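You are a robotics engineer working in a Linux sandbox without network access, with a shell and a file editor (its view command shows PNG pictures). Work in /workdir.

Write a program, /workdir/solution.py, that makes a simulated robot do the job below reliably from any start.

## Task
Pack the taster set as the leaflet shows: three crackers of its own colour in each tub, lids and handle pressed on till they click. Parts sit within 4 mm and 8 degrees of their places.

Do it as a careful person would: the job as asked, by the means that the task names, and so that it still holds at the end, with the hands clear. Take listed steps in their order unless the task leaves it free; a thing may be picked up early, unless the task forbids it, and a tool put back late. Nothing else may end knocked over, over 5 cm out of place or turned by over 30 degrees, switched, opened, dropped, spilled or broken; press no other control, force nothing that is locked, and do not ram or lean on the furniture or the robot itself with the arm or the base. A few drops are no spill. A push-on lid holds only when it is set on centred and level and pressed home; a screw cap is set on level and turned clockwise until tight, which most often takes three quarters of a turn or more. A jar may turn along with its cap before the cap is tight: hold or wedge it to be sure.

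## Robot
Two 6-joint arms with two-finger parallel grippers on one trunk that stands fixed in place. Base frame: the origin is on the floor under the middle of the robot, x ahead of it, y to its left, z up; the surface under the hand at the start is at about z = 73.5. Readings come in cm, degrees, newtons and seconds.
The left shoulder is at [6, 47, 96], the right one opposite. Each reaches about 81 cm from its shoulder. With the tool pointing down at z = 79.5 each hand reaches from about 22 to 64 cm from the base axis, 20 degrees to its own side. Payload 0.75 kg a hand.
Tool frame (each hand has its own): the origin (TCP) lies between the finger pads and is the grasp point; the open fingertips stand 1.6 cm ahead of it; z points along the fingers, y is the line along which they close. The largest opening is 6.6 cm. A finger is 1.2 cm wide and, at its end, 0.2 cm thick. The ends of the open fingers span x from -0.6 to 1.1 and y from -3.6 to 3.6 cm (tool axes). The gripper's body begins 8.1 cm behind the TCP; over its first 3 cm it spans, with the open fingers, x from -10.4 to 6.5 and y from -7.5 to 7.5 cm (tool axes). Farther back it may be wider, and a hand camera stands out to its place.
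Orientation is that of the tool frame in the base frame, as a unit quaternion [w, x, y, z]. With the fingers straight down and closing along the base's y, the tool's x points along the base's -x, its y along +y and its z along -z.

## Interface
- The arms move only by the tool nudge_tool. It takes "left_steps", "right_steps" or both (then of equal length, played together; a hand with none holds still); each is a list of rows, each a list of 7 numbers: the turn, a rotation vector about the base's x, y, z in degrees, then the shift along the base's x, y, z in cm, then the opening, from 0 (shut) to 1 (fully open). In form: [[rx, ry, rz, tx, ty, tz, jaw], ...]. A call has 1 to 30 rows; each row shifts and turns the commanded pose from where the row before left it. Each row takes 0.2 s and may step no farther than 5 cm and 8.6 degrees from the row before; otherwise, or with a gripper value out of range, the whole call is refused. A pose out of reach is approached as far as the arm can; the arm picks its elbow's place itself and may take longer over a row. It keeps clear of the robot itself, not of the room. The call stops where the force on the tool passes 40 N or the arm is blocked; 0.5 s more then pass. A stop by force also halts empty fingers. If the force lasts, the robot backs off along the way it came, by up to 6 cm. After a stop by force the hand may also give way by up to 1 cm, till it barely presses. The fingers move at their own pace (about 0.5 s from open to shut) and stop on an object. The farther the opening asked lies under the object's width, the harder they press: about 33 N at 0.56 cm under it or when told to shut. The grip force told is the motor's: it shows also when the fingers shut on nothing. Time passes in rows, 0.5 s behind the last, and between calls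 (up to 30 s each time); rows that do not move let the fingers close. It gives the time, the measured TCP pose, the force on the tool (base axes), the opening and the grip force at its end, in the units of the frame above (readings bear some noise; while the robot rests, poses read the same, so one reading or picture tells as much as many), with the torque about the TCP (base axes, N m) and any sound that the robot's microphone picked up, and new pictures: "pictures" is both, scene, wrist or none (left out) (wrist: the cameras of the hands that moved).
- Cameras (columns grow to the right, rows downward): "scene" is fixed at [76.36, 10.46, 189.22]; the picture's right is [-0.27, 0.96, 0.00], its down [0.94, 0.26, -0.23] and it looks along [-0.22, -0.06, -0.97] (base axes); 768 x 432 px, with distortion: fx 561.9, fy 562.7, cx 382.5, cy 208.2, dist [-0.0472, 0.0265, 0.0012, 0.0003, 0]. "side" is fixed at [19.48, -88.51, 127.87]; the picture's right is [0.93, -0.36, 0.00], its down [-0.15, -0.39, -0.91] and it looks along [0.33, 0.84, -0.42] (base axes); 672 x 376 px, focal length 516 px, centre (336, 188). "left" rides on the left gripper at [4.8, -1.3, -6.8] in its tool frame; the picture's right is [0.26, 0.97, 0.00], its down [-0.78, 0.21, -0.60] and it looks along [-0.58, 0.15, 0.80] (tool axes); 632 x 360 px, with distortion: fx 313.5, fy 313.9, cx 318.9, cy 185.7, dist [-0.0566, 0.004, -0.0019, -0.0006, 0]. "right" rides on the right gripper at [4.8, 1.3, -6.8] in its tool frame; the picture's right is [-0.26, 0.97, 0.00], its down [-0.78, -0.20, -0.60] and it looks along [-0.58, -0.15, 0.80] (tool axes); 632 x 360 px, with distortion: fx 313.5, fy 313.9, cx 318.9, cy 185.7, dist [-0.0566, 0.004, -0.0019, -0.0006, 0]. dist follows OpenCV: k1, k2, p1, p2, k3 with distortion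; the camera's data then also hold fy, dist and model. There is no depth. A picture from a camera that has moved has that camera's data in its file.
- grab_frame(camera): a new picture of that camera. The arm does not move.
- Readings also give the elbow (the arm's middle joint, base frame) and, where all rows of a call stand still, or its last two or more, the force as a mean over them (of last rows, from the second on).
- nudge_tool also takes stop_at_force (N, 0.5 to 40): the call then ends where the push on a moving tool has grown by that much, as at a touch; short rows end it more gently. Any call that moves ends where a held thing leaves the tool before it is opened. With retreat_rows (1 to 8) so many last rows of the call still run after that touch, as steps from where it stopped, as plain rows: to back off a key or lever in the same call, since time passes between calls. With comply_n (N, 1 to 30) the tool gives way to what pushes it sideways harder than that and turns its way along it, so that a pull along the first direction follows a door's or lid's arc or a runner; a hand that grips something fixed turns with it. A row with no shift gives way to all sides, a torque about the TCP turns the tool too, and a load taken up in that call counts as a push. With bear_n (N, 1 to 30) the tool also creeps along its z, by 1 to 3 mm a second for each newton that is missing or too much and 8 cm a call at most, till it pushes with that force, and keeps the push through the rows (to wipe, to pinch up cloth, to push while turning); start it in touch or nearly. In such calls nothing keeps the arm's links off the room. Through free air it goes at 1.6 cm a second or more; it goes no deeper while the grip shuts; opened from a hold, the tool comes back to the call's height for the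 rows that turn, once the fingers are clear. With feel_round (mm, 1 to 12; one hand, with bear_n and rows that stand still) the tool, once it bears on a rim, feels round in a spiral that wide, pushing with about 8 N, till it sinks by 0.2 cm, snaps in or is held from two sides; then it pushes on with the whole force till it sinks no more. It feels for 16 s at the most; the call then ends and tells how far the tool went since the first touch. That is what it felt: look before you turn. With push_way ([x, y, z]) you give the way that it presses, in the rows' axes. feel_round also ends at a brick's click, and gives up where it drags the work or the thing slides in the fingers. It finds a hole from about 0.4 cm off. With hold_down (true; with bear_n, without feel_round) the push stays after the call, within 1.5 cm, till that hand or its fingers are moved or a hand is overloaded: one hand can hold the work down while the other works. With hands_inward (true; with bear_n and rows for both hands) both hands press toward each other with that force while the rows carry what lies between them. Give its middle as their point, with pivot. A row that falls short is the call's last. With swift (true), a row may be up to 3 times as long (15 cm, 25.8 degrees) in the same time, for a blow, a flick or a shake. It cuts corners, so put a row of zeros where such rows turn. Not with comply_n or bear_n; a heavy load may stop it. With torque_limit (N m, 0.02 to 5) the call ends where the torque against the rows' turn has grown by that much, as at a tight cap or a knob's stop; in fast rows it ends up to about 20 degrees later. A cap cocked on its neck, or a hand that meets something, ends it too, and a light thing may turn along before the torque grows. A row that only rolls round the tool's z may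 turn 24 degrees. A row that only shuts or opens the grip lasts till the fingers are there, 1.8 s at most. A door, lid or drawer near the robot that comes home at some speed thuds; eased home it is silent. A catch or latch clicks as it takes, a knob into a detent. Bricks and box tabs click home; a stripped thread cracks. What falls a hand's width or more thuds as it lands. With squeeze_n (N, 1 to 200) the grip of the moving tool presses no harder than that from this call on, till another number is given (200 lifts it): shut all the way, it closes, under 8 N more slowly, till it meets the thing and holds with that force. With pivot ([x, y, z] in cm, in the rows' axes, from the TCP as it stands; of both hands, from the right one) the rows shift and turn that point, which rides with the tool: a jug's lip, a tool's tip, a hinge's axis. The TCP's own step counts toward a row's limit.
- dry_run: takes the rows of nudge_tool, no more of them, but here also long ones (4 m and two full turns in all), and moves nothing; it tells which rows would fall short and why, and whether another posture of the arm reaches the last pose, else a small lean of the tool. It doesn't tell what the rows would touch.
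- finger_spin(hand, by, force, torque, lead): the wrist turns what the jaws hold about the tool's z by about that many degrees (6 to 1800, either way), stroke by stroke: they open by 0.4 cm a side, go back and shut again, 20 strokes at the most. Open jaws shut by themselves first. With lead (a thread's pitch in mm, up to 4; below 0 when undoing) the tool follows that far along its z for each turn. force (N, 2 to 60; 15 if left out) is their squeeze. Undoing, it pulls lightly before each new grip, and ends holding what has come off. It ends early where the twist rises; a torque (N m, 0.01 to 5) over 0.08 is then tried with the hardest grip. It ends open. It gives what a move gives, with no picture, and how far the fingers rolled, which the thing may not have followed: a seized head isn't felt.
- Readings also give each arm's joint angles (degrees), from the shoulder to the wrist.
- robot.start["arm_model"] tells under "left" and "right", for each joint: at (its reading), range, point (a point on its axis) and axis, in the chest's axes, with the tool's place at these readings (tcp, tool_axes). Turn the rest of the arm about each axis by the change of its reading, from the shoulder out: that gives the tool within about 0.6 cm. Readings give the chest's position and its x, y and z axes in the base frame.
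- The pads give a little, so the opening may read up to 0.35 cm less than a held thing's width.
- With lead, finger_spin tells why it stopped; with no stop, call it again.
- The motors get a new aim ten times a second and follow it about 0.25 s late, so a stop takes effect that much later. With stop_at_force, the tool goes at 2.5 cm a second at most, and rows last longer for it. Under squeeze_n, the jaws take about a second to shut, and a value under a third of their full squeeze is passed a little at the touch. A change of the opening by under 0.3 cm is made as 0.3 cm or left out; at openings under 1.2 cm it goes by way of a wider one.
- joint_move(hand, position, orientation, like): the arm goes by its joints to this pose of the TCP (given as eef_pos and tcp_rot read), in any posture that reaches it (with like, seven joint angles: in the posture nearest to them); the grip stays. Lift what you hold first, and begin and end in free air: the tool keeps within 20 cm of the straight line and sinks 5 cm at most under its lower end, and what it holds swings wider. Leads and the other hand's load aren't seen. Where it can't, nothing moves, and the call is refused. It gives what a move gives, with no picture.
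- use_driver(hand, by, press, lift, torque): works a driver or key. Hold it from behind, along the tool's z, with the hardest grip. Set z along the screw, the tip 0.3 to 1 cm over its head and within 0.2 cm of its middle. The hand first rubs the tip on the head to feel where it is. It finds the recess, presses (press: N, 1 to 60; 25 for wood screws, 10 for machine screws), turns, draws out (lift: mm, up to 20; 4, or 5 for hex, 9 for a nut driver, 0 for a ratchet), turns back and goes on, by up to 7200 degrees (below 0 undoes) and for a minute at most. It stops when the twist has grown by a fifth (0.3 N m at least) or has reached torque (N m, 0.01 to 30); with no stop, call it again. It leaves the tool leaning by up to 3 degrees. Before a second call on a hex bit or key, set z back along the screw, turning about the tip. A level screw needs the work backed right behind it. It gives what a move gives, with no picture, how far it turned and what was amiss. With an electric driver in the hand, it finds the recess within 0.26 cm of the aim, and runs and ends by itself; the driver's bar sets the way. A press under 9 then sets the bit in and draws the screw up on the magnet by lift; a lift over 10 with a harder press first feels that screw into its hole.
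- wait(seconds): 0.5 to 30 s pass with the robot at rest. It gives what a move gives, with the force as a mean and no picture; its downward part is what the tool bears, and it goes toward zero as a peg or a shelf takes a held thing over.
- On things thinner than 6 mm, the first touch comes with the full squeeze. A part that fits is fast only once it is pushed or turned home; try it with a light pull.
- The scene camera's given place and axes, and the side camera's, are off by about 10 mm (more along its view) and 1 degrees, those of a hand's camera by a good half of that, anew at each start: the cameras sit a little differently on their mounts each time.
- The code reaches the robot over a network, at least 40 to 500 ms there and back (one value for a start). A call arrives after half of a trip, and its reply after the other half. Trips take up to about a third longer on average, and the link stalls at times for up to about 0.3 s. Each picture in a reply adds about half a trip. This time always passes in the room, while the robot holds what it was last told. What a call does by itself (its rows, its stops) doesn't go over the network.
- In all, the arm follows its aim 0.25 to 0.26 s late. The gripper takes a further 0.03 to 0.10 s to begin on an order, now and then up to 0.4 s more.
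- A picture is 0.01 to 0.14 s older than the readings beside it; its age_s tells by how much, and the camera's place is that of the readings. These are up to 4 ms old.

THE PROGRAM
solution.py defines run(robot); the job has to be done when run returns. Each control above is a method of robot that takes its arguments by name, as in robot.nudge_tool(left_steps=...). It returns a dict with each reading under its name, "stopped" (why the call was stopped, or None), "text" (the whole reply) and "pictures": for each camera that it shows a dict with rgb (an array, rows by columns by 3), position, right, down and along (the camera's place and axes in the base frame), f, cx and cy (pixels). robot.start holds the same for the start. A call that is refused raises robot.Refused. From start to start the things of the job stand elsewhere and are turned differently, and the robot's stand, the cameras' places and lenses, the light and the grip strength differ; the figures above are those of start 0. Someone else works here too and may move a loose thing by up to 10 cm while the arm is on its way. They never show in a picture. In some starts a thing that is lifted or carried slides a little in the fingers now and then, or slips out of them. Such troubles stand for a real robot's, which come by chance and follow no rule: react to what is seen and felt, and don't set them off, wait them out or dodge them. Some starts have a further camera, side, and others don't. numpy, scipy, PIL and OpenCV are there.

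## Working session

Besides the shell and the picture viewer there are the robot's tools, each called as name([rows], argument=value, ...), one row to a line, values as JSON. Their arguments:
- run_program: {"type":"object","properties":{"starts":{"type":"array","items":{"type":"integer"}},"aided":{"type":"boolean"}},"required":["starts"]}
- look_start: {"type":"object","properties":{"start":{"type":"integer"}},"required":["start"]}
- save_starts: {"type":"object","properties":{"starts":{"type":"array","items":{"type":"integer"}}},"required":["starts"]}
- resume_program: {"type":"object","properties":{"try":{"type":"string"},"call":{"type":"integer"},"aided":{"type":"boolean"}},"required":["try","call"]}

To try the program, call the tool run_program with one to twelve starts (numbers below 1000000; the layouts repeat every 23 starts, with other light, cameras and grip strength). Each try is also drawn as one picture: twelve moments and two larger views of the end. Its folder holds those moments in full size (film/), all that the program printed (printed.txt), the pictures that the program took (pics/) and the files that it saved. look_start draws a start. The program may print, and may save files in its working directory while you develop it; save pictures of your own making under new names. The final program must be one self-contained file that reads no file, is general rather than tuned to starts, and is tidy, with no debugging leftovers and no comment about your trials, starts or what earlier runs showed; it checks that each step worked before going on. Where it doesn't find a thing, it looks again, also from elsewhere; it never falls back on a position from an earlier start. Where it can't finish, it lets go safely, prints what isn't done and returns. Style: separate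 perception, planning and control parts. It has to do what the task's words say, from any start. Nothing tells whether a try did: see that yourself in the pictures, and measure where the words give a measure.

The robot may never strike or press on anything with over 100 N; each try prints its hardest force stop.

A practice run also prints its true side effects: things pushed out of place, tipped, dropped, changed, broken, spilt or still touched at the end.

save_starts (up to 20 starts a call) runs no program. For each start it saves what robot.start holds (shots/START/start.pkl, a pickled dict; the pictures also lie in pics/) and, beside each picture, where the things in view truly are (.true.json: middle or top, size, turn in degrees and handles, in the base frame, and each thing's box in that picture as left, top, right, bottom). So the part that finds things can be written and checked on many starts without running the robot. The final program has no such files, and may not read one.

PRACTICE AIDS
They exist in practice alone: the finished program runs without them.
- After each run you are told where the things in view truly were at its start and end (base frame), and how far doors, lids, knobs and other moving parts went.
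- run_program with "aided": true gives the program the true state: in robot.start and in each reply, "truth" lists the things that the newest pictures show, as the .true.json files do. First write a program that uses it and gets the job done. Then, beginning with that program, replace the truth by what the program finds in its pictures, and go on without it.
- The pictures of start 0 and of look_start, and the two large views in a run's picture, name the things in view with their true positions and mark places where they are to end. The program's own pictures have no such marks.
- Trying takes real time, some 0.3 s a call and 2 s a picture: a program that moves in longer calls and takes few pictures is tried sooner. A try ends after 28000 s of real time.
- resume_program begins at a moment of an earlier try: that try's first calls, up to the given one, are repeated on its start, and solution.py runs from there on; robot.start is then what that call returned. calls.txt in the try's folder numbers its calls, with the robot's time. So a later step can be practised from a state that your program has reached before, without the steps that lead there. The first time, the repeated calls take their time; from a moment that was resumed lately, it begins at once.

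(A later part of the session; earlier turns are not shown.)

```bash
cd /workdir; cat dev/job.py; cat dev/harness.py; cat dev/mk.py; cat dev/ed.py; cat dev/cp.py; cat dev/rp.py
```

```text
def _wrap(owner,name,after=None,before=None):
    f=owner[name] if isinstance(owner,dict) else owner.__dict__[name]; static=isinstance(f,staticmethod); f=f.__func__ if static else f
    def g(*a,**k):
        s=before(*a,**k) if before else None
        r=f(*a,**k)
        if after: after(r,s,*a,**k)
        return r
    if isinstance(owner,dict): owner[name]=g
    else: setattr(owner,name,staticmethod(g) if static else g)
G_=globals(); FITS=[]
def _fit(r,s,views,guess,outline,spread,*a):
    FITS.append(r); del FITS[:-3]
_wrap(G_,'fit_edges',_fit)
def fs(): return '(%d %.2f)'%(FITS[-1].agreeing,FITS[-1].share) if FITS else ''
def _plan(r,s,*a,**k):
    if r: print('  plan',r.side,'cost %.1f lean %.0f az %.0f>%.0f'%(r.cost,azimuth_and_lean(r.grasp)[1]/DEG,*[wrap(azimuth_and_lean(T)[0]-bearing(r.side,T[:3,3]))/DEG for T in(r.grasp,r.release)]))
for n in('plan_transfer','plan_carrier','plan_handover'): _wrap(G_,n,_plan)
def _stock(r,s,b,views):
    note('stock',ids=[v.id for v in views]); T=[t for n,k,rep in LOG.log[-40:] for t in rep.get('truth') or []]; o=[]
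    for p in b.parts:
        if p.packed: continue
        ts=[t for t in T if t['name']==tname(p)]
        o.append('%s %s'%(p,None if p.frame is None else (p.frame[:2,3].round(1).tolist(),round(float(min([np.linalg.norm(p.frame[:2,3]-t['centre'][:2]) for t in ts] or [-1])),1))))
    print('stock','; '.join(o),'stand',None if b.stand.frame is None else (b.stand.frame[:2,3],round(heading(b.stand.frame)/DEG)))
_wrap(Bench,'take_stock',_stock)
def _again(r,s,b,view,p):
    note('again',id=view.id,part=(p.kind,p.colour),last=p.frame,found=r); print('  find',p,None if r is None else r[:3,3]-p.frame[:3,3],fs(),terr(p,r))
_wrap(Bench,'find_again',_again)
def _held(r,s,view,p,held):
    if r is not None and p.kind!='cracker': p.fit([view],view.tool@r,np.r_[[.1]*3,[.5*DEG]*3])
    note('held',id=view.id,part=(p.kind,p.colour),last=held,found=r); print('  held',None if r is None else dd(r,held),fs(),terr(p,view.tool@(held if r is None else r)))
_wrap(G_,'locate_held',_held)
def _seated(r,s,view,p,socket):
    note('seated',id=view.id,part=(p.kind,p.colour),last=socket,found=r); print('  seated',p,dd(FITS[-1].frame,socket),r is not None,fs(),terr(p,FITS[-1].frame))
_wrap(G_,'locate_seated',_seated)
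def _car(r,s,view,guess,filled):
    note('carrier',id=view.id,last=guess,filled=filled,found=r and r.frame); print('  carrier',r and dd(r.frame,guess),fs(),terr(Part('carrier','pink'),r.frame if r else guess))
_wrap(G_,'locate_carrier',_car)
def _hd(r,s,views,guess,spread,sunk=0):
    note('handle',ids=[v.id for v in views],last=guess,found=r); print('  handle',r is not None,dd(FITS[-1].frame,guess),fs(),terr(Part('handle','pink'),FITS[-1].frame))
_wrap(G_,'locate_handle',_hd)
def _cal(r,s,j,h,w): print('calibrated',h.side,h.model.offsets/DEG,h.model.flex/DEG,'res',np.linalg.norm(j.calibration.solve(),axis=1).round(1))
_wrap(Job,'calibrate',_cal)
def _arr(r,s,h,tool,tol,points=((0,0,0),),**k):
    note('arrive',n=len(LOG.log)-s,tol=tol)
    if len(LOG.log)-s>4: print('  arrive',len(LOG.log)-s,(apply(h.pose,points)-apply(tool,points)).ravel(),dd(h.pose,tool)[3:])
_wrap(Hand,'arrive',_arr,lambda *a,**k:len(LOG.log))
def _low(r,s,h,tool): h._low=dd(h.pose,tool)
_wrap(Hand,'lower',_low)
_wrap(Hand,'grip',lambda r,s,h,sq:print('  grip',r,LOG.log[-1][2][h.side+'_grasp_force'],'at',getattr(h,'_low',None)))
_press=Hand.press
def press(h,tool,point,forces):
    n=len(LOG.log)
    try: r=_press(h,tool,point,forces)
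    finally:
        for _,k,rep in LOG.log[n:]: print('     press',apply(h.model.true_pose(read_joints(rep,h.side)),point)-apply(tool,point),rep[h.side+'_force'],rep.get('heard') or '')
    return r
Hand.press=press
def _go(h,o):
    h._off=None if h.load is None else (h.pose@h.held)[:3,3]
    if h.load is not None: print('  let go',h.load,h._off,'F',LOG.log[-1][2][h.side+'_force'],'w',h.opening)
_wrap(Hand,'let_go',None,_go)
def _call(r,s,l,c,**k):
    if l.reply['stopped'] or (l.reply.get('heard') or 'snap')!='snap': print('!!',l.reply['stopped'],l.reply.get('heard'))
    for t in l.reply.get('truth') or []:
        if 'cracker' in t['name']: continue
        old=SEEN.get(t['name']); SEEN[t['name']]=t
        if old and abs(t['foot_top_z'][0]-TABLE)<.2 and abs(old['foot_top_z'][0]-TABLE)<.2 and np.hypot(*np.subtract(t['centre'],old['centre'])[:2])>.45: print('!! MOVED',t['name'],old['centre'],old['yaw'],t['centre'],t['yaw'],t['tilt'])
SEEN={}
_wrap(Link,'call',_call)
def inside(b):
    c=LOG.truth.get('pink tub carrier')
    if not c: return
    C=inverse(tframe(c))
    if abs(wrap(heading(tframe(c))-heading(b.carrier.frame)))>2: C=pose(axes=about_z(np.pi))@C
    print('  IN',[(t['name'].split()[0][0]+t['name'].split()[-1][:2],(p-[SOCKET_X.get(t['name'].split()[0],0),0,0]).round(1).tolist(),t['tilt']) for t in LOG.newest for p in [apply(C,t['centre'])] if abs(p[0])<12 and abs(p[1])<4 and t['name']!='pink tub carrier' and (t['name'].split()[0]==getattr(b,'_c',None) or not hasattr(b,'_c'))])
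def run(robot):
    job=resumed()
    try:
        if job is None:
            job=Job(robot); job.get_ready(); checkpoint(job,'ready')
        job.link.reply=robot.start if _FROM else job.link.reply
        while job.next_part() is not None:
            p=job.next_part(); checkpoint(job,str(p)); job.step(); job.bench._c=p.colour; inside(job.bench)
        print('PACKED')
    except Trouble as t: print('NOT DONE',t)
    job.finish()
    job.look_at(job.hands['right'],job.bench.carrier.frame[:3,3]+4*UP,30,-40,55); job.bench.__dict__.pop('_c',0); inside(job.bench); job.finish()

# ---- development harness ----
import pickle as _pk, traceback as _tb, io as _io, base64 as _b64, zlib as _zl, time as _time
np.set_printoptions(precision=2, suppress=True, linewidth=220)
class _Log:
    def __init__(s, robot):
        s._r = robot; s.start = robot.start; s.Refused = robot.Refused; s.log = [('skipped', {}, {})] * _FROM; s.truth = {}; s.newest = []; s.refused = 0
        s._add('start', {}, robot.start)
    def _add(s, name, k, r):
        for t in r.get('truth') or []:
            if 'cracker' not in t['name']: s.truth[t['name']] = t
        if r.get('truth'): s.newest = r['truth']
        for c, p in (r.get('pictures') or {}).items(): p['_id'] = (len(s.log), c)
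        r = dict(r)
        r['pictures'] = {c: dict(p, rgb=cv2.imencode('.png', p['rgb'], [cv2.IMWRITE_PNG_COMPRESSION, 1])[1]) for c, p in (r.get('pictures') or {}).items()}
        s.log.append((name, k, r))
    def __getattr__(s, name):
        f = getattr(s._r, name)
        def g(**k):
            try: r = f(**k)
            except s.Refused as e:
                s.log.append((name, k, {'refused': str(e)})); print('REFUSED', e); raise
            s._add(name, k, r); return r
        return g
_NOTES = []
def note(tag, **k): _NOTES.append((len(LOG.log) - 1, tag, k))
_print = print
_LINES = []
def print(*a, **k):
    s = '[%d] ' % (len(LOG.log) - 1) + ' '.join(map(str, a)); _LINES.append(s)
    if _LOUD: _print(s)
    elif not s.split('] ', 1)[1].startswith((' ', 'stock', 'CHECK', 'calib')): _print(s[:130] if 'Trace' not in s else s[-500:])
_LOUD = __name__ == 'sol'
_vi = View.__init__
def _vinit(s, picture, frame): _vi(s, picture, frame); s.id = picture.get('_id')
View.__init__ = _vinit
_wi = WristView.__init__
def _winit(s, reply, model):
    _wi(s, reply, model); _MODELS[model.side] = model
    note('view', id=s.id, offsets=model.offsets.copy(), flex=model.flex.copy(), mount=model.mount.copy())
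WristView.__init__ = _winit
_MODELS = {}
class _P(_pk.Pickler):
    def persistent_id(s, o):
        if o is LOG: return 'robot'
        if isinstance(o, type) and o.__module__ == View.__module__: return 'class ' + o.__name__
        if isinstance(o, dict) and 'rgb' in o: return 'none'
    def reducer_override(s, o):
        if not isinstance(o, type) and type(o).__module__ == View.__module__ and o is not LOG: return type(o).__new__, (type(o),), o.__dict__
        return NotImplemented
class _U(_pk.Unpickler):
    def persistent_load(s, p): return LOG if p == 'robot' else None if p == 'none' else globals()[p[6:]]
def checkpoint(state, tag=''):
    b = _io.BytesIO(); _P(b).dump((state, LOG.truth)); note('checkpoint', data=_b64.b64encode(_zl.compress(b.getvalue())).decode()); print('CHECKPOINT', tag)
def resumed():
    if not _STATE: return None
    state, LOG.truth = _U(_io.BytesIO(_zl.decompress(_b64.b64decode(_STATE)))).load()
    return state
_run = run
def run(robot):
    global LOG
    LOG = _Log(robot); t0 = _time.time()
    try: _run(LOG)
    except Exception: print(_tb.format_exc())
    finally:
        print('real s', round(_time.time() - t0), 'cpu', round(_time.process_time()))
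        open('dbg.txt', 'w').write('\n'.join(_LINES) + '\n')
        _pk.dump(LOG.log, open('log.pkl', 'wb'))
        _pk.dump((_NOTES, {k: (m.offsets, m.flex, m.mount) for k, m in _MODELS.items()}), open('notes.pkl', 'wb'))
"""mk.py EXPERIMENT|job [RUN[_START] CALL]"""
import sys,glob,pickle,py_compile
a=sys.argv[1:]; parts=sorted(glob.glob('/workdir/src/*.py'))
s=''.join(open(f).read() for f in parts)
if a[0]!='final':
    s+=open('/workdir/dev/xbase.py').read()+open(f'/workdir/dev/{a[0]}.py').read()
    st,fr='',0
    if len(a)>1:
        r=a[1].split('_'); d=sorted(glob.glob('/workdir/runs/%03d_start%s'%(int(r[0]),r[1] if len(r)>1 else '*')))[0]; fr=int(a[2])
        N=pickle.load(open(d+'/notes.pkl','rb'))[0]; c={i:k['data'] for i,t,k in N if t=='checkpoint'}
        if fr not in c: sys.exit(f'checkpoints: {list(c)}')
        st=c[fr]
    s+=f'\n_STATE={st!r}\n_FROM={fr}\n'+open('/workdir/dev/harness.py').read()
open('/workdir/solution.py','w').write(s); py_compile.compile('/workdir/solution.py',doraise=True)
def sub(f,a,b):
    f={'g':'10_geometry','p':'20_perception','l':'30_planning','c':'40_control','j':'50_job'}.get(f,f); f=f if '/' in f else f'/workdir/src/{f}.py'
    s=open(f).read(); assert s.count(a)==1,(f,a,s.count(a)); open(f,'w').write(s.replace(a,b))
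def between(f,a,b,new):
    """replace from the start of a up to (not including) b"""
    f={'g':'10_geometry','p':'20_perception','l':'30_planning','c':'40_control','j':'50_job'}.get(f,f); f=f if '/' in f else f'/workdir/src/{f}.py'
    s=open(f).read(); assert s.count(a)==1,(f,a,s.count(a)); i=s.index(a); j=s.index(b,i+1) if b else len(s); open(f,'w').write(s[:i]+new+s[j:])
"""state(run,call): the job at a checkpoint, under the current code"""
from rp import *
def state(run,fr):
    g,fr=build(run,fr); L=load(*run.split('_')); g['LOG']=g['_Log'](Fake(L,fr)); job=g['resumed'](); job.link.reply=g['LOG'].start
    return g,job
"""rp.py RUN[_START] [FROM]: replays the current code on a run's logged replies"""
import sys,subprocess,os; sys.path.insert(0,'/workdir/dev')
from lg import *
class End(BaseException): pass
class Fake:
    class Refused(Exception): pass
    def __init__(s,L,i): s.L=L; s.i=i; s.start=s.conv(L[i][2])
    def conv(s,r):
        r=dict(r); r['pictures']={c:dict(p,rgb=p['rgb']) for c,p in r.get('pictures',{}).items()}; return r
    def __getattr__(s,name):
        def f(**k):
            s.i+=1
            if s.i>=len(s.L): raise End('log ended')
            n,kk,r=s.L[s.i]
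            if n!=name or set(k)!=set(kk): raise End(f'diverged at {s.i}: {name} {list(k)} vs {n} {list(kk)}')
            if 'refused' in r: raise s.Refused(r['refused'])
            return s.conv(r)
        return f
def build(run,fr=0,x='job'):
    s=''.join(open(f).read() for f in sorted(glob.glob('/workdir/src/*.py')))+open('/workdir/dev/xbase.py').read()+open(f'/workdir/dev/{x}.py').read()
    st=''
    if fr:
        N=pickle.load(open(rundir(*run.split('_'))+'/notes.pkl','rb'))[0]; c={i:k['data'] for i,t,k in N if t=='checkpoint'}
        fr=max(i for i in c if i<=fr); st=c[fr]
    s+=f'\n_STATE={st!r}\n_FROM={fr}\n'+open('/workdir/dev/harness.py').read()
    open('/tmp/replay_src.py','w').write(s); g={'__name__':'sol'}; exec(compile(s,'/tmp/replay_src.py','exec'),g); return g,fr
def replay(g,run,fr):
    L=load(*run.split('_')); g['LOG']=g['_Log'](Fake(L,fr))
    try: g['_run'](g['LOG'])
    except End as e: print(e)
if __name__=='__main__':
    g,fr=build(sys.argv[1],int(sys.argv[2]) if len(sys.argv)>2 else 0); replay(g,sys.argv[1],fr)
```

```bash
cd /workdir; ls start0/pics runs | head -80; ls runs/025_start9; cat dev/xbase.py; ls dev; cat runs/025_start9/printed.txt | cut -c1-200 | head -150
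```

```text
runs:
003_start0
004_start20
005_start15
005_start19
006_start15
007_start15
008_start15
009_start15
010_start15
011_start15
012_start15
013_start15
014_start15
015_start15
016_start15
017_start15
018_start15
019_start1
020_start1
021_start1
022_start2
022_start3
022_start4
022_start5
022_start6
022_start7
023_start7
024_start10
024_start11
024_start12
024_start13
024_start14
024_start16
024_start17
024_start2
024_start3
024_start5
024_start8
024_start9
025_start11
025_start12
025_start14
025_start3
025_start5
025_start9

start0/pics:
000_left.json
000_left.png
000_right.json
000_right.png
000_scene.json
000_scene.png
000_side.json
000_side.png
calls.txt
film
film.png
log.pkl
notes.pkl
pics
printed.txt
solution.py

def dd(a,b): return difference(a,b)*np.r_[1,1,1,[57.3]*3]
def tframe(t): return standing(*t['centre'][:2],t['yaw']*DEG,t['foot_top_z'][0])
def tname(p): return {'tub':p.colour+' taster tub','lid':p.colour+' taster lid','cracker':p.colour+' wheel cracker','carrier':'pink tub carrier','handle':'pink carrier handle'}.get(p.kind,'?')
def tnear(p,F=None):
    F=p.frame if F is None else F
    ts=[t for t in LOG.newest if t['name']==tname(p)]
    return min(ts,key=lambda t:np.linalg.norm(tframe(t)[:3,3]-F[:3,3])) if ts and F is not None else None
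def terr(p,F=None):
    F=p.frame if F is None else F; t=tnear(p,F)
    return 'T?' if t is None else 'Terr %s tilt %s'%(F[:3,3]-tframe(t)[:3,3],t['tilt'])
base.py
car.json
carba.py
carfit.py
col.py
cp.py
e1.py
e2.py
e3.py
e4.py
e5.py
ed.py
errfit.py
fing.pkl
fing.py
fr2.py
fr3.py
fr4.py
fric.py
gba.pkl
gba.py
gba2.pkl
gba2.py
gba3.py
harness.py
ho.py
job.py
kin.py
kp.py
lg.py
m11.pkl
mk.py
mont.py
nv.py
pf.py
plot.py
poses.pkl
rp.py
show.py
sv.py
t1.py
t10.py
t11.py
t12.py
t13.py
t14.py
t15.py
t16.py
t2.py
t3.py
t4.py
t5.py
t6.py
t7.py
t8.py
t9.py
tr.py
vis.py
x1.py
x10.py
x11.py
x12.py
x2.py
x3.py
x4.py
x5.py
x6.py
x7.py
x8.py
x9.py
xbase.py
[4]   carrier [-1.26  2.06 -0.28  1.98 -0.94  1.4 ] (393 0.97) Terr [ 0.74  0.86 -0.28] tilt 0
[5]   carrier [ 0.15  0.03  0.36 -0.6  -1.01 -0.05] (389 0.98) Terr [ 0.42 -0.21  0.36] tilt 0
[6]   carrier [ 0.09  0.07 -0.2   0.24 -0.09 -0.09] (397 0.98) Terr [-0.19 -0.91 -0.2 ] tilt 0
[7]   carrier [-0.07 -0.01 -0.02  0.09  0.09  0.03] (325 0.98) Terr [-0.55 -1.06 -0.02] tilt 0
[8]   carrier [-0.01  0.01 -0.01  0.06 -0.03  0.02] (360 0.97) Terr [-0.55 -1.06 -0.01] tilt 0
[8] calibrated left [-0.   -0.37  0.24 -2.89 -0.52  3.58] [ 0.   -0.01  0.01 -0.04  0.04 -0.  ] res [0.8 0.4 0.7 0.8 0.2]
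[14]   carrier [ 1.01  1.06 -0.08 -0.47 -0.58  0.17] (384 0.98) Terr [ 0.48 -0.02 -0.08] tilt 0
[15]   carrier [-0.2  -0.08 -0.08 -0.67 -0.09 -0.09] (401 0.98) Terr [ 0.03 -0.32 -0.08] tilt 0
[16]   carrier [ 0.02 -0.09  0.02 -0.    0.34 -0.22] (378 0.97) Terr [ 0.24 -0.33  0.02] tilt 0
[17]   carrier [ 0.1  -0.03  0.03  0.02 -0.25 -0.04] (394 0.95) Terr [ 0.33 -0.26  0.03] tilt 0
[18]   carrier [-0.02  0.02  0.12 -0.08  0.12 -0.23] (345 0.97) Terr [ 0.23 -0.19  0.12] tilt 0
[18] calibrated right [-0.96 -0.56  0.76  1.34 -0.11 -2.11] [ 0.   -0.01  0.01 -0.06  0.16  0.  ] res [0.8 0.4 0.7 0.7 0.2 1.5 0.6 0.9 2.1 0.6]
[24] stock green tub ([36.0, 2.9], 0.2); orange tub ([67.3, -30.2], 0.4); red tub ([43.4, -5.8], 0.4); green cracker ([42.5, 39.5], 0.2); orange cracker ([43.5, 28.1], 0.3); red cracker ([48.4, 34.3],
[24] CHECKPOINT ready
[24] CHECKPOINT green tub
[24]   plan right cost 18.9 lean 35 az 20>17
[25]   carrier [ 0.   -0.03  0.07 -0.08  0.08 -0.08] (218 0.80) Terr [ 0.23 -0.27  0.07] tilt 0
[27]   carrier [-0.    0.01  0.13 -0.18 -0.18  0.  ] (88 0.42) Terr [ 0.23 -0.25  0.13] tilt 0
[31]   grip 5.73 23.0 at [-0.02  0.07  0.02  0.11 -0.3   0.01]
[35]   let go pink carrier [27.77  0.11 73.6 ] F [-3.6, -7.5, 8.5] w 5.73
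[37]   carrier [ 0.18  0.3  -0.07  0.03  0.17 -4.27] (414 0.96) Terr [ 0.06 -0.03 -0.07] tilt 0
[38]   carrier [ 0.06  0.05 -0.08  0.29 -0.02  0.17] (413 0.93) Terr [ 0.12  0.02 -0.08] tilt 0
[39]   carrier [ 0.02 -0.03 -0.05  0.17 -0.39 -0.06] (394 0.96) Terr [ 0.11 -0.05 -0.05] tilt 0
[40]   carrier [-0.03  0.01 -0.06  0.16  0.41 -0.01] (349 0.95) Terr [ 0.06 -0.05 -0.06] tilt 0
[40] calibrated right [-0.94 -0.83  0.74  1.33  0.01 -1.99] [0.   0.01 0.03 0.08 0.23 0.  ] res [0.8 0.4 0.7 0.8 0.2 1.3 1.  1.1 2.3 0.9 0.8 0.8 1.3]
[42]   carrier [-0.02 -0.19 -0.09 -0.13 -0.   -0.08] (422 0.95) Terr [ 0.06 -0.26 -0.09] tilt 0
[43]   carrier [ 0.04 -0.01 -0.11 -0.17  0.37 -0.06] (373 0.96) Terr [-0.02 -0.1  -0.11] tilt 0
[44]   carrier [ 0.01  0.01 -0.03  0.08 -0.44  0.04] (387 0.99) Terr [-0.05 -0.08 -0.03] tilt 0
[44] calibrated left [ 0.82 -0.89  0.56 -2.9  -0.54  3.45] [0.   0.01 0.04 0.2  0.02 0.  ] res [1.  0.8 0.8 0.9 0.5 1.2 1.1 1.2 2.4 0.9 0.9 0.7 1.3 0.6 1.6 0.9]
[44]   plan left cost 0.0 lean 0 az 0>12
[45]   find green tub [-0.19 -0.01  0.16] (159 0.99) Terr [-0.02 -0.16  0.08] tilt 0
[47]   find green tub [ 0.01 -0.    0.01] (149 0.99) Terr [-0.01 -0.16  0.09] tilt 0
[50]   grip 4.72 9.5 at [ 0.14  0.03  0.01  0.04 -0.24  0.18]
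[51]   held [-0.08  0.    0.01  0.22 -0.65 -0.01] (103 0.87) Terr [-0.07 -0.18  0.04] tilt 1
[51]   carrier [-0.06 -0.01 -0.01  0.26 -0.23 -0.02] (81 1.00) Terr [-0.12 -0.1  -0.01] tilt 0
[56]   held [-0.   -0.01 -0.    0.03 -0.02 -0.01] (108 0.92) Terr [-0.01 -0.14  0.07] tilt 0
[59]   held [ 0.05 -0.02 -0.02  0.25  0.41  0.  ] (112 0.93) Terr [-0.07 -0.13  0.07] tilt 0
[59]   let go green tub [26.53  7.27 74.27] F [1.8, -2.7, 9.9] w 4.72
[61]   seated green tub [ 0.    0.08  0.01 -0.25 -0.45  0.  ] True (126 0.93) Terr [-0.06 -0.05  0.01] tilt 0
[61]   IN [('gtu', [-0.0, 0.0, 4.3], 0)]
[61] CHECKPOINT orange tub
[61]   plan right cost 1.4 lean 24 az -0>24
[63]   find orange tub [-0.25  0.09  0.16] (171 0.97) Terr [-0.26 -0.32  0.1 ] tilt 0
[66]   find orange tub [-0.   -0.01  0.03] (163 0.96) Terr [-0.26 -0.33  0.13] tilt 0
[69]   grip 4.76 9.7 at [ 0.09 -0.02  0.02 -0.1  -0.14 -0.26]
[70]   held [-0.12 -0.04  0.04  0.   -0.72 -0.01] (116 0.89) Terr [-0.1  -0.76  0.58] tilt 11
[70]   carrier [ 0.05  0.02 -0.01  0.21 -0.5   0.12] (54 0.89) Terr [-0.08 -0.08 -0.01] tilt 0
[73]   held [-0.01 -0.02  0.    0.16 -0.06 -0.07] (106 0.81) Terr [ 0.04 -0.06  0.13] tilt 0
[76]   held [ 0.03  0.01 -0.01 -0.16  0.35  0.06] (109 0.83) Terr [ 0.02 -0.04  0.11] tilt 0
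[76]   let go orange tub [27.52  0.16 74.31] F [-0.1, -0.2, 8.0] w 4.76
[78]   seated orange tub [ 0.04 -0.02  0.03  0.32 -0.55 -0.  ] True (117 0.97) Terr [ 0.07 -0.09  0.03] tilt 0
[78]   IN [('otu', [-0.0, -0.1, 4.3], 0)]
[78] CHECKPOINT red tub
[78]   plan right cost 0.0 lean 4 az -0>0
[79]   find red tub [-0.28  0.07  0.14] (166 0.99) Terr [-0.11 -0.24  0.08] tilt 0
[82]   find red tub [ 0.02 -0.01  0.01] (158 0.99) Terr [-0.09 -0.25  0.08] tilt 0
[87]   grip 4.68 10.0 at [-0.07  0.08  0.07 -0.05 -0.19  0.  ]
[88]   held [-0.12 -0.    0.03 -0.35 -0.69  0.02] (115 0.91) Terr [-0.08 -0.1   0.07] tilt 0
[88]   carrier [-0.05 -0.03  0.02 -0.06 -0.01  0.11] (97 0.91) Terr [-0.13 -0.11  0.02] tilt 0
[92]   held [ 0.    0.02 -0.   -0.14  0.    0.  ] (105 0.83) Terr [-0.06 -0.05  0.04] tilt 1
[95]   held [-0.01  0.01 -0.   -0.09 -0.08 -0.  ] (116 0.91) Terr [-0.11 -0.07  0.06] tilt 1
[95]   let go red tub [28.39 -6.97 74.26] F [0.7, 2.3, 7.4] w 4.68
[97]   seated red tub [ 0.02  0.01  0.02  0.28 -0.53 -0.  ] True (145 0.95) Terr [-0.05 -0.16  0.02] tilt 0
[97]   IN [('rtu', [-0.1, -0.1, 4.3], 0)]
[97] CHECKPOINT green cracker
[97]   plan left cost 0.1 lean 0 az -36>0
[99]   find green cracker [-0.16 -0.13  0.  ] (37 0.93) Terr [-0.03 -0.28 -0.  ] tilt 0
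[101]   find green cracker [ 0.06 -0.01 -0.  ] (35 0.88) Terr [ 0.03 -0.28 -0.01] tilt 0
[104]   grip 2.89 4.6 at [ 0.05 -0.01  0.02  0.17 -0.11  0.42]
[105]   held [-0.03 -0.01 -0.02 -1.5  -1.72  0.03] (20 0.77) Terr [-0.08 -0.17 -0.11] tilt 0
[105]   seated green tub [-0.05  0.07  0.01 -0.04  0.13 -0.  ] True (84 0.97) Terr [-0.15 -0.08  0.01] tilt 0
[108]   held [ 0.    0.01 -0.01 -1.49 -1.02  0.03] (21 0.81) Terr [-0.02 -0.21 -0.03] tilt 2
[109]   let go green cracker [26.48  7.29 80.64] F [1.9, -1.8, 5.3] w 2.89
[112]   seated green tub [ 0.04  0.11  0.01 -0.25 -0.33 -0.  ] True (133 0.99) Terr [ 0.05 -0.13  0.01] tilt 0
[112]   IN [('gtu', [-0.2, -0.1, 4.3], 0), ('gcr', [0.2, -0.4, 1.9], 180)]
[112] CHECKPOINT orange cracker
[112]   plan left cost 0.0 lean 0 az -0>0
[113]   find orange cracker [-0.24 -0.02  0.  ] (36 0.90) Terr [-0.01 -0.14  0.  ] tilt 0
[117]   find orange cracker [0.01 0.01 0.01] (34 0.85) Terr [ 0.   -0.13  0.01] tilt 0
[121]   grip 2.73 4.5 at [ 0.   -0.02 -0.09  0.05 -0.1   0.2 ]
[122]   held [-0.11  0.04 -0.03  0.88 -1.82  0.03] (19 0.79) Terr [ 0.05 -0.22 -0.06] tilt 0
[122]   seated orange tub [-0.01 -0.08  0.   -0.04  0.03  0.  ] True (84 0.98) Terr [-0.04 -0.09  0.  ] tilt 0
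[126]   held [ 0.01 -0.04 -0.02  0.86 -1.43 -0.  ] (21 0.81) Terr [-0.   -0.14  0.05] tilt 2
[127]   let go orange cracker [27.35  0.11 80.6 ] F [1.1, -3.2, 4.7] w 2.73
[130]   seated orange tub [-0.03 -0.03  0.02 -0.24 -0.26 -0.  ] True (120 0.89) Terr [ 0.05 -0.13  0.02] tilt 0
[130]   IN [('otu', [-0.0, -0.2, 4.3], 0), ('ocr', [-0.1, -0.3, 1.9], 0)]
[130] CHECKPOINT red cracker
[130]   plan left cost 0.3 lean 12 az -12>0
[131]   find red cracker [-0.14 -0.1   0.  ] (37 0.93) Terr [ 0.08 -0.21 -0.  ] tilt 0
[133]   find red cracker [ 0.   -0.03  0.  ] (33 0.82) Terr [ 0.09 -0.24  0.  ] tilt 0
[136]   grip 2.77 5.2 at [ 0.18  0.07  0.08 -0.39 -0.29  0.17]
[137]   held [-0.03  0.09 -0.03  0.73 -1.99 -0.13] (22 0.92) Terr [ 0.1  -0.24 -0.09] tilt 1
[137]   seated red tub [ 0.   -0.06  0.03 -0.07 -0.16  0.  ] True (101 0.99) Terr [-0.06 -0.23  0.03] tilt 0
[142]   held [ 0.   -0.01 -0.03  0.41 -1.35 -0.05] (23 0.92) Terr [ 0.11 -0.23  0.  ] tilt 2
[143]   let go red cracker [28.45 -7.07 80.74] F [1.3, -3.3, 4.2] w 2.77
[146]   seated red tub [-0.06 -0.07  0.02 -0.29 -0.16 -0.  ] True (128 0.95) Terr [-0.03 -0.24  0.02] tilt 0
[146]   IN [('rtu', [-0.1, -0.2, 4.3], 0), ('rcr', [-0.2, -0.3, 1.9], 0)]
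[146] CHECKPOINT green cracker
[146]   plan left cost 0.1 lean 0 az -0>0
[147]   find green cracker [-0.13 -0.16  0.  ] (36 0.90) Terr [ 0.09 -0.26 -0.  ] tilt 0
[151]   find green cracker [ 0.06  0.08 -0.  ] (33 0.82) Terr [ 0.15 -0.18 -0.  ] tilt 0
[154]   grip 2.92 3.9 at [-0.02 -0.13 -0.07 -0.1  -0.28  0.22]
[155]   held [-0.03  0.05 -0.02 -0.91 -1.79 -0.11] (19 0.76) Terr [ 0.04 -0.24 -0.21] tilt 0
[155]   seated green tub [-0.04  0.09  0.   -0.09  0.06 -0.  ] True (84 0.97) Terr [-0.04 -0.15  0.  ] tilt 0
[158]   held [-0.02  0.03  0.01 -0.41  0.12  0.04] (19 0.73) Terr [ 0.04 -0.27 -0.1 ] tilt 2
[159]   let go green cracker [26.48  7.32 80.68] F [1.5, -1.6, 4.0] w 2.92
[162]   seated green tub [ 0.02  0.11  0.01 -0.33 -0.31  0.  ] True (131 0.97) Terr [ 0.02 -0.13  0.01] tilt 0
[162]   IN [('gtu', [-0.2, -0.1, 4.3], 0), ('gcr', [0.2, -0.4, 1.9], 180), ('gcr', [-0.6, 0.4, 3.6], 154)]
[162] CHECKPOINT orange cracker
[162]   plan left cost 0.1 lean 0 az -24>0
[163]   find orange cracker [-0.15 -0.12  0.01] (37 0.93) Terr [-0.03 -0.25  0.01] tilt 0
[167]   find orange cracker [ 0.04 -0.02  0.01] (32 0.80) Terr [ 0.01 -0.27  0.02] tilt 0
[173]   grip 2.73 4.7 at [-0.   -0.01 -0.07  0.19  0.03 -0.28]
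[174]   held [-0.08  0.05 -0.03  0.59 -2.32  0.04] (15 0.65) Terr [ 0.05 -0.2  -0.09] tilt 0
[174]   seated orange tub [-0.11 -0.08  0.03 -0.28  0.1  -0.  ] True (88 0.97) Terr [-0.04 -0.19  0.03] tilt 0
[177]   held [-0.07 -0.04  0.    0.87  0.32  0.13] (16 0.64) Terr [ 0.04 -0.16 -0.  ] tilt 2
[178]   let go orange cracker [27.36 -0.11 80.71] F [1.4, -3.3, 4.7] w 2.73
[181]   seated orange tub [-0.03 -0.05  0.03 -0.39 -0.26 -0.  ] True (121 0.90) Terr [ 0.04 -0.16  0.03] tilt 0
[181]   IN [('otu', [-0.0, -0.2, 4.3], 0), ('ocr', [-0.2, -0.6, 1.9], 0), ('ocr', [0.5, 0.0, 3.6], 177)]
[181] CHECKPOINT red cracker
[181]   plan left cost 0.8 lean 8 az -0>0
[182]   find red cracker [-0.16 -0.15  0.01] (38 0.95) Terr [ 0.06 -0.21  0.01] tilt 0
[184]   find red cracker [0.03 0.01 0.  ] (34 0.85) Terr [ 0.09 -0.21  0.01] tilt 0
[187]   grip 2.92 4.5 at [0.02 0.18 0.02 0.03 0.04 0.11]
[188]   held [-0.04 -0.11 -0.   -1.49 -0.17  0.24] (21 0.88) Terr [-0.11 -0.28 -0.1 ] tilt 1
[188]   seated red tub [-0.08 -0.06  0.03 -0.02  0.   -0.  ] True (93 1.00) Terr [-0.04 -0.23  0.03] tilt 0
[192]   held [ 0.    0.02 -0.01 -1.25 -0.64  0.22] (22 0.88) Terr [-0.11 -0.33 -0.06] tilt 2
[193]   let go red cracker [28.42 -7.11 80.6 ] F [0.5, -2.3, 4.6] w 2.92
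[196]   seated red tub [ 0.14  0.08  0.04 -0.32 -0.19  0.  ] True (142 0.95) Terr [-0.02 -0.19  0.04] tilt 0
[196]   IN [('rtu', [-0.2, 0.0, 4.3], 0), ('rcr', [0.3, 0.4, 3.6], 172), ('rcr', [-0.3, -0.5, 1.9], 0)]
[196] CHECKPOINT green cracker
[196]   plan left cost 0.0 lean 0 az 0>0
[197]   find green cracker [-0.19 -0.13  0.  ] (36 0.90) Terr [ 0.02 -0.21  0.  ] tilt 0
[200]   find green cracker [-0.  0. -0.] (35 0.88) Terr [ 0.02 -0.21 -0.  ] tilt 0
[203]   grip 2.81 6.3 at [-0.19 -0.05 -0.01  0.09  0.04  0.12]
[204]   held [-0.02 -0.03  0.    0.57  0.82  0.16] (22 0.92) Terr [-0.08 -0.25 -0.19] tilt 0
[204]   seated green tub [-0.06  0.1   0.02 -0.15  0.09 -0.  ] True (90 0.97) Terr [-0.06 -0.15  0.02] tilt 0
[208]   held [ 0.03 -0.01 -0.01  0.28  0.02  0.08] (20 0.83) Terr [-0.09 -0.22 -0.08] tilt 2
[209]   let go green cracker [26.52  7.34 80.7 ] F [2.0, -2.5, 4.8] w 2.77
[212]   seated green tub [-0.    0.11  0.01 -0.36 -0.18 -0.  ] True (134 0.97) Terr [-0.   -0.13  0.01] tilt 0
[212]   IN [('gtu', [-0.2, -0.1, 4.3], 0), ('gcr', [0.2, -0.4, 1.9], 180), ('gcr', [0.4, -0.3, 5.2], 15), ('gcr', [-0.6, 0.3, 3.6], 180)]
[212] CHECKPOINT orange cracker
[212]   plan left cost 0.0 lean 0 az -0>0
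[213]   find orange cracker [-0.21 -0.2   0.01] (34 0.85) Terr [-0.   -0.25  0.01] tilt 0
[216]   find orange cracker [ 0.08 -0.01  0.  ] (31 0.78) Terr [ 0.07 -0.26  0.01] tilt 0
[220]   grip 2.92 4.7 at [-0.18  0.   -0.13 -0.07  0.03 -0.09]
[221]   held [-0.    0.06 -0.02  1.38 -1.31 -0.11] (19 0.70) Terr [ 0.01 -0.18 -0.18] tilt 0
[221]   seated orange tub [-0.08 -0.03  0.01 -0.11  0.1  -0.  ] True (86 0.97) Terr [-0.01 -0.14  0.01] tilt 0
[224]   held [0. 0. 0. 0. 0. 0.] (14 0.56) Terr [ 0.02 -0.2  -0.08] tilt 2
[225]   let go orange cracker [27.43  0.12 80.65] F [-0.3, 0.1, 3.3] w 2.92
```

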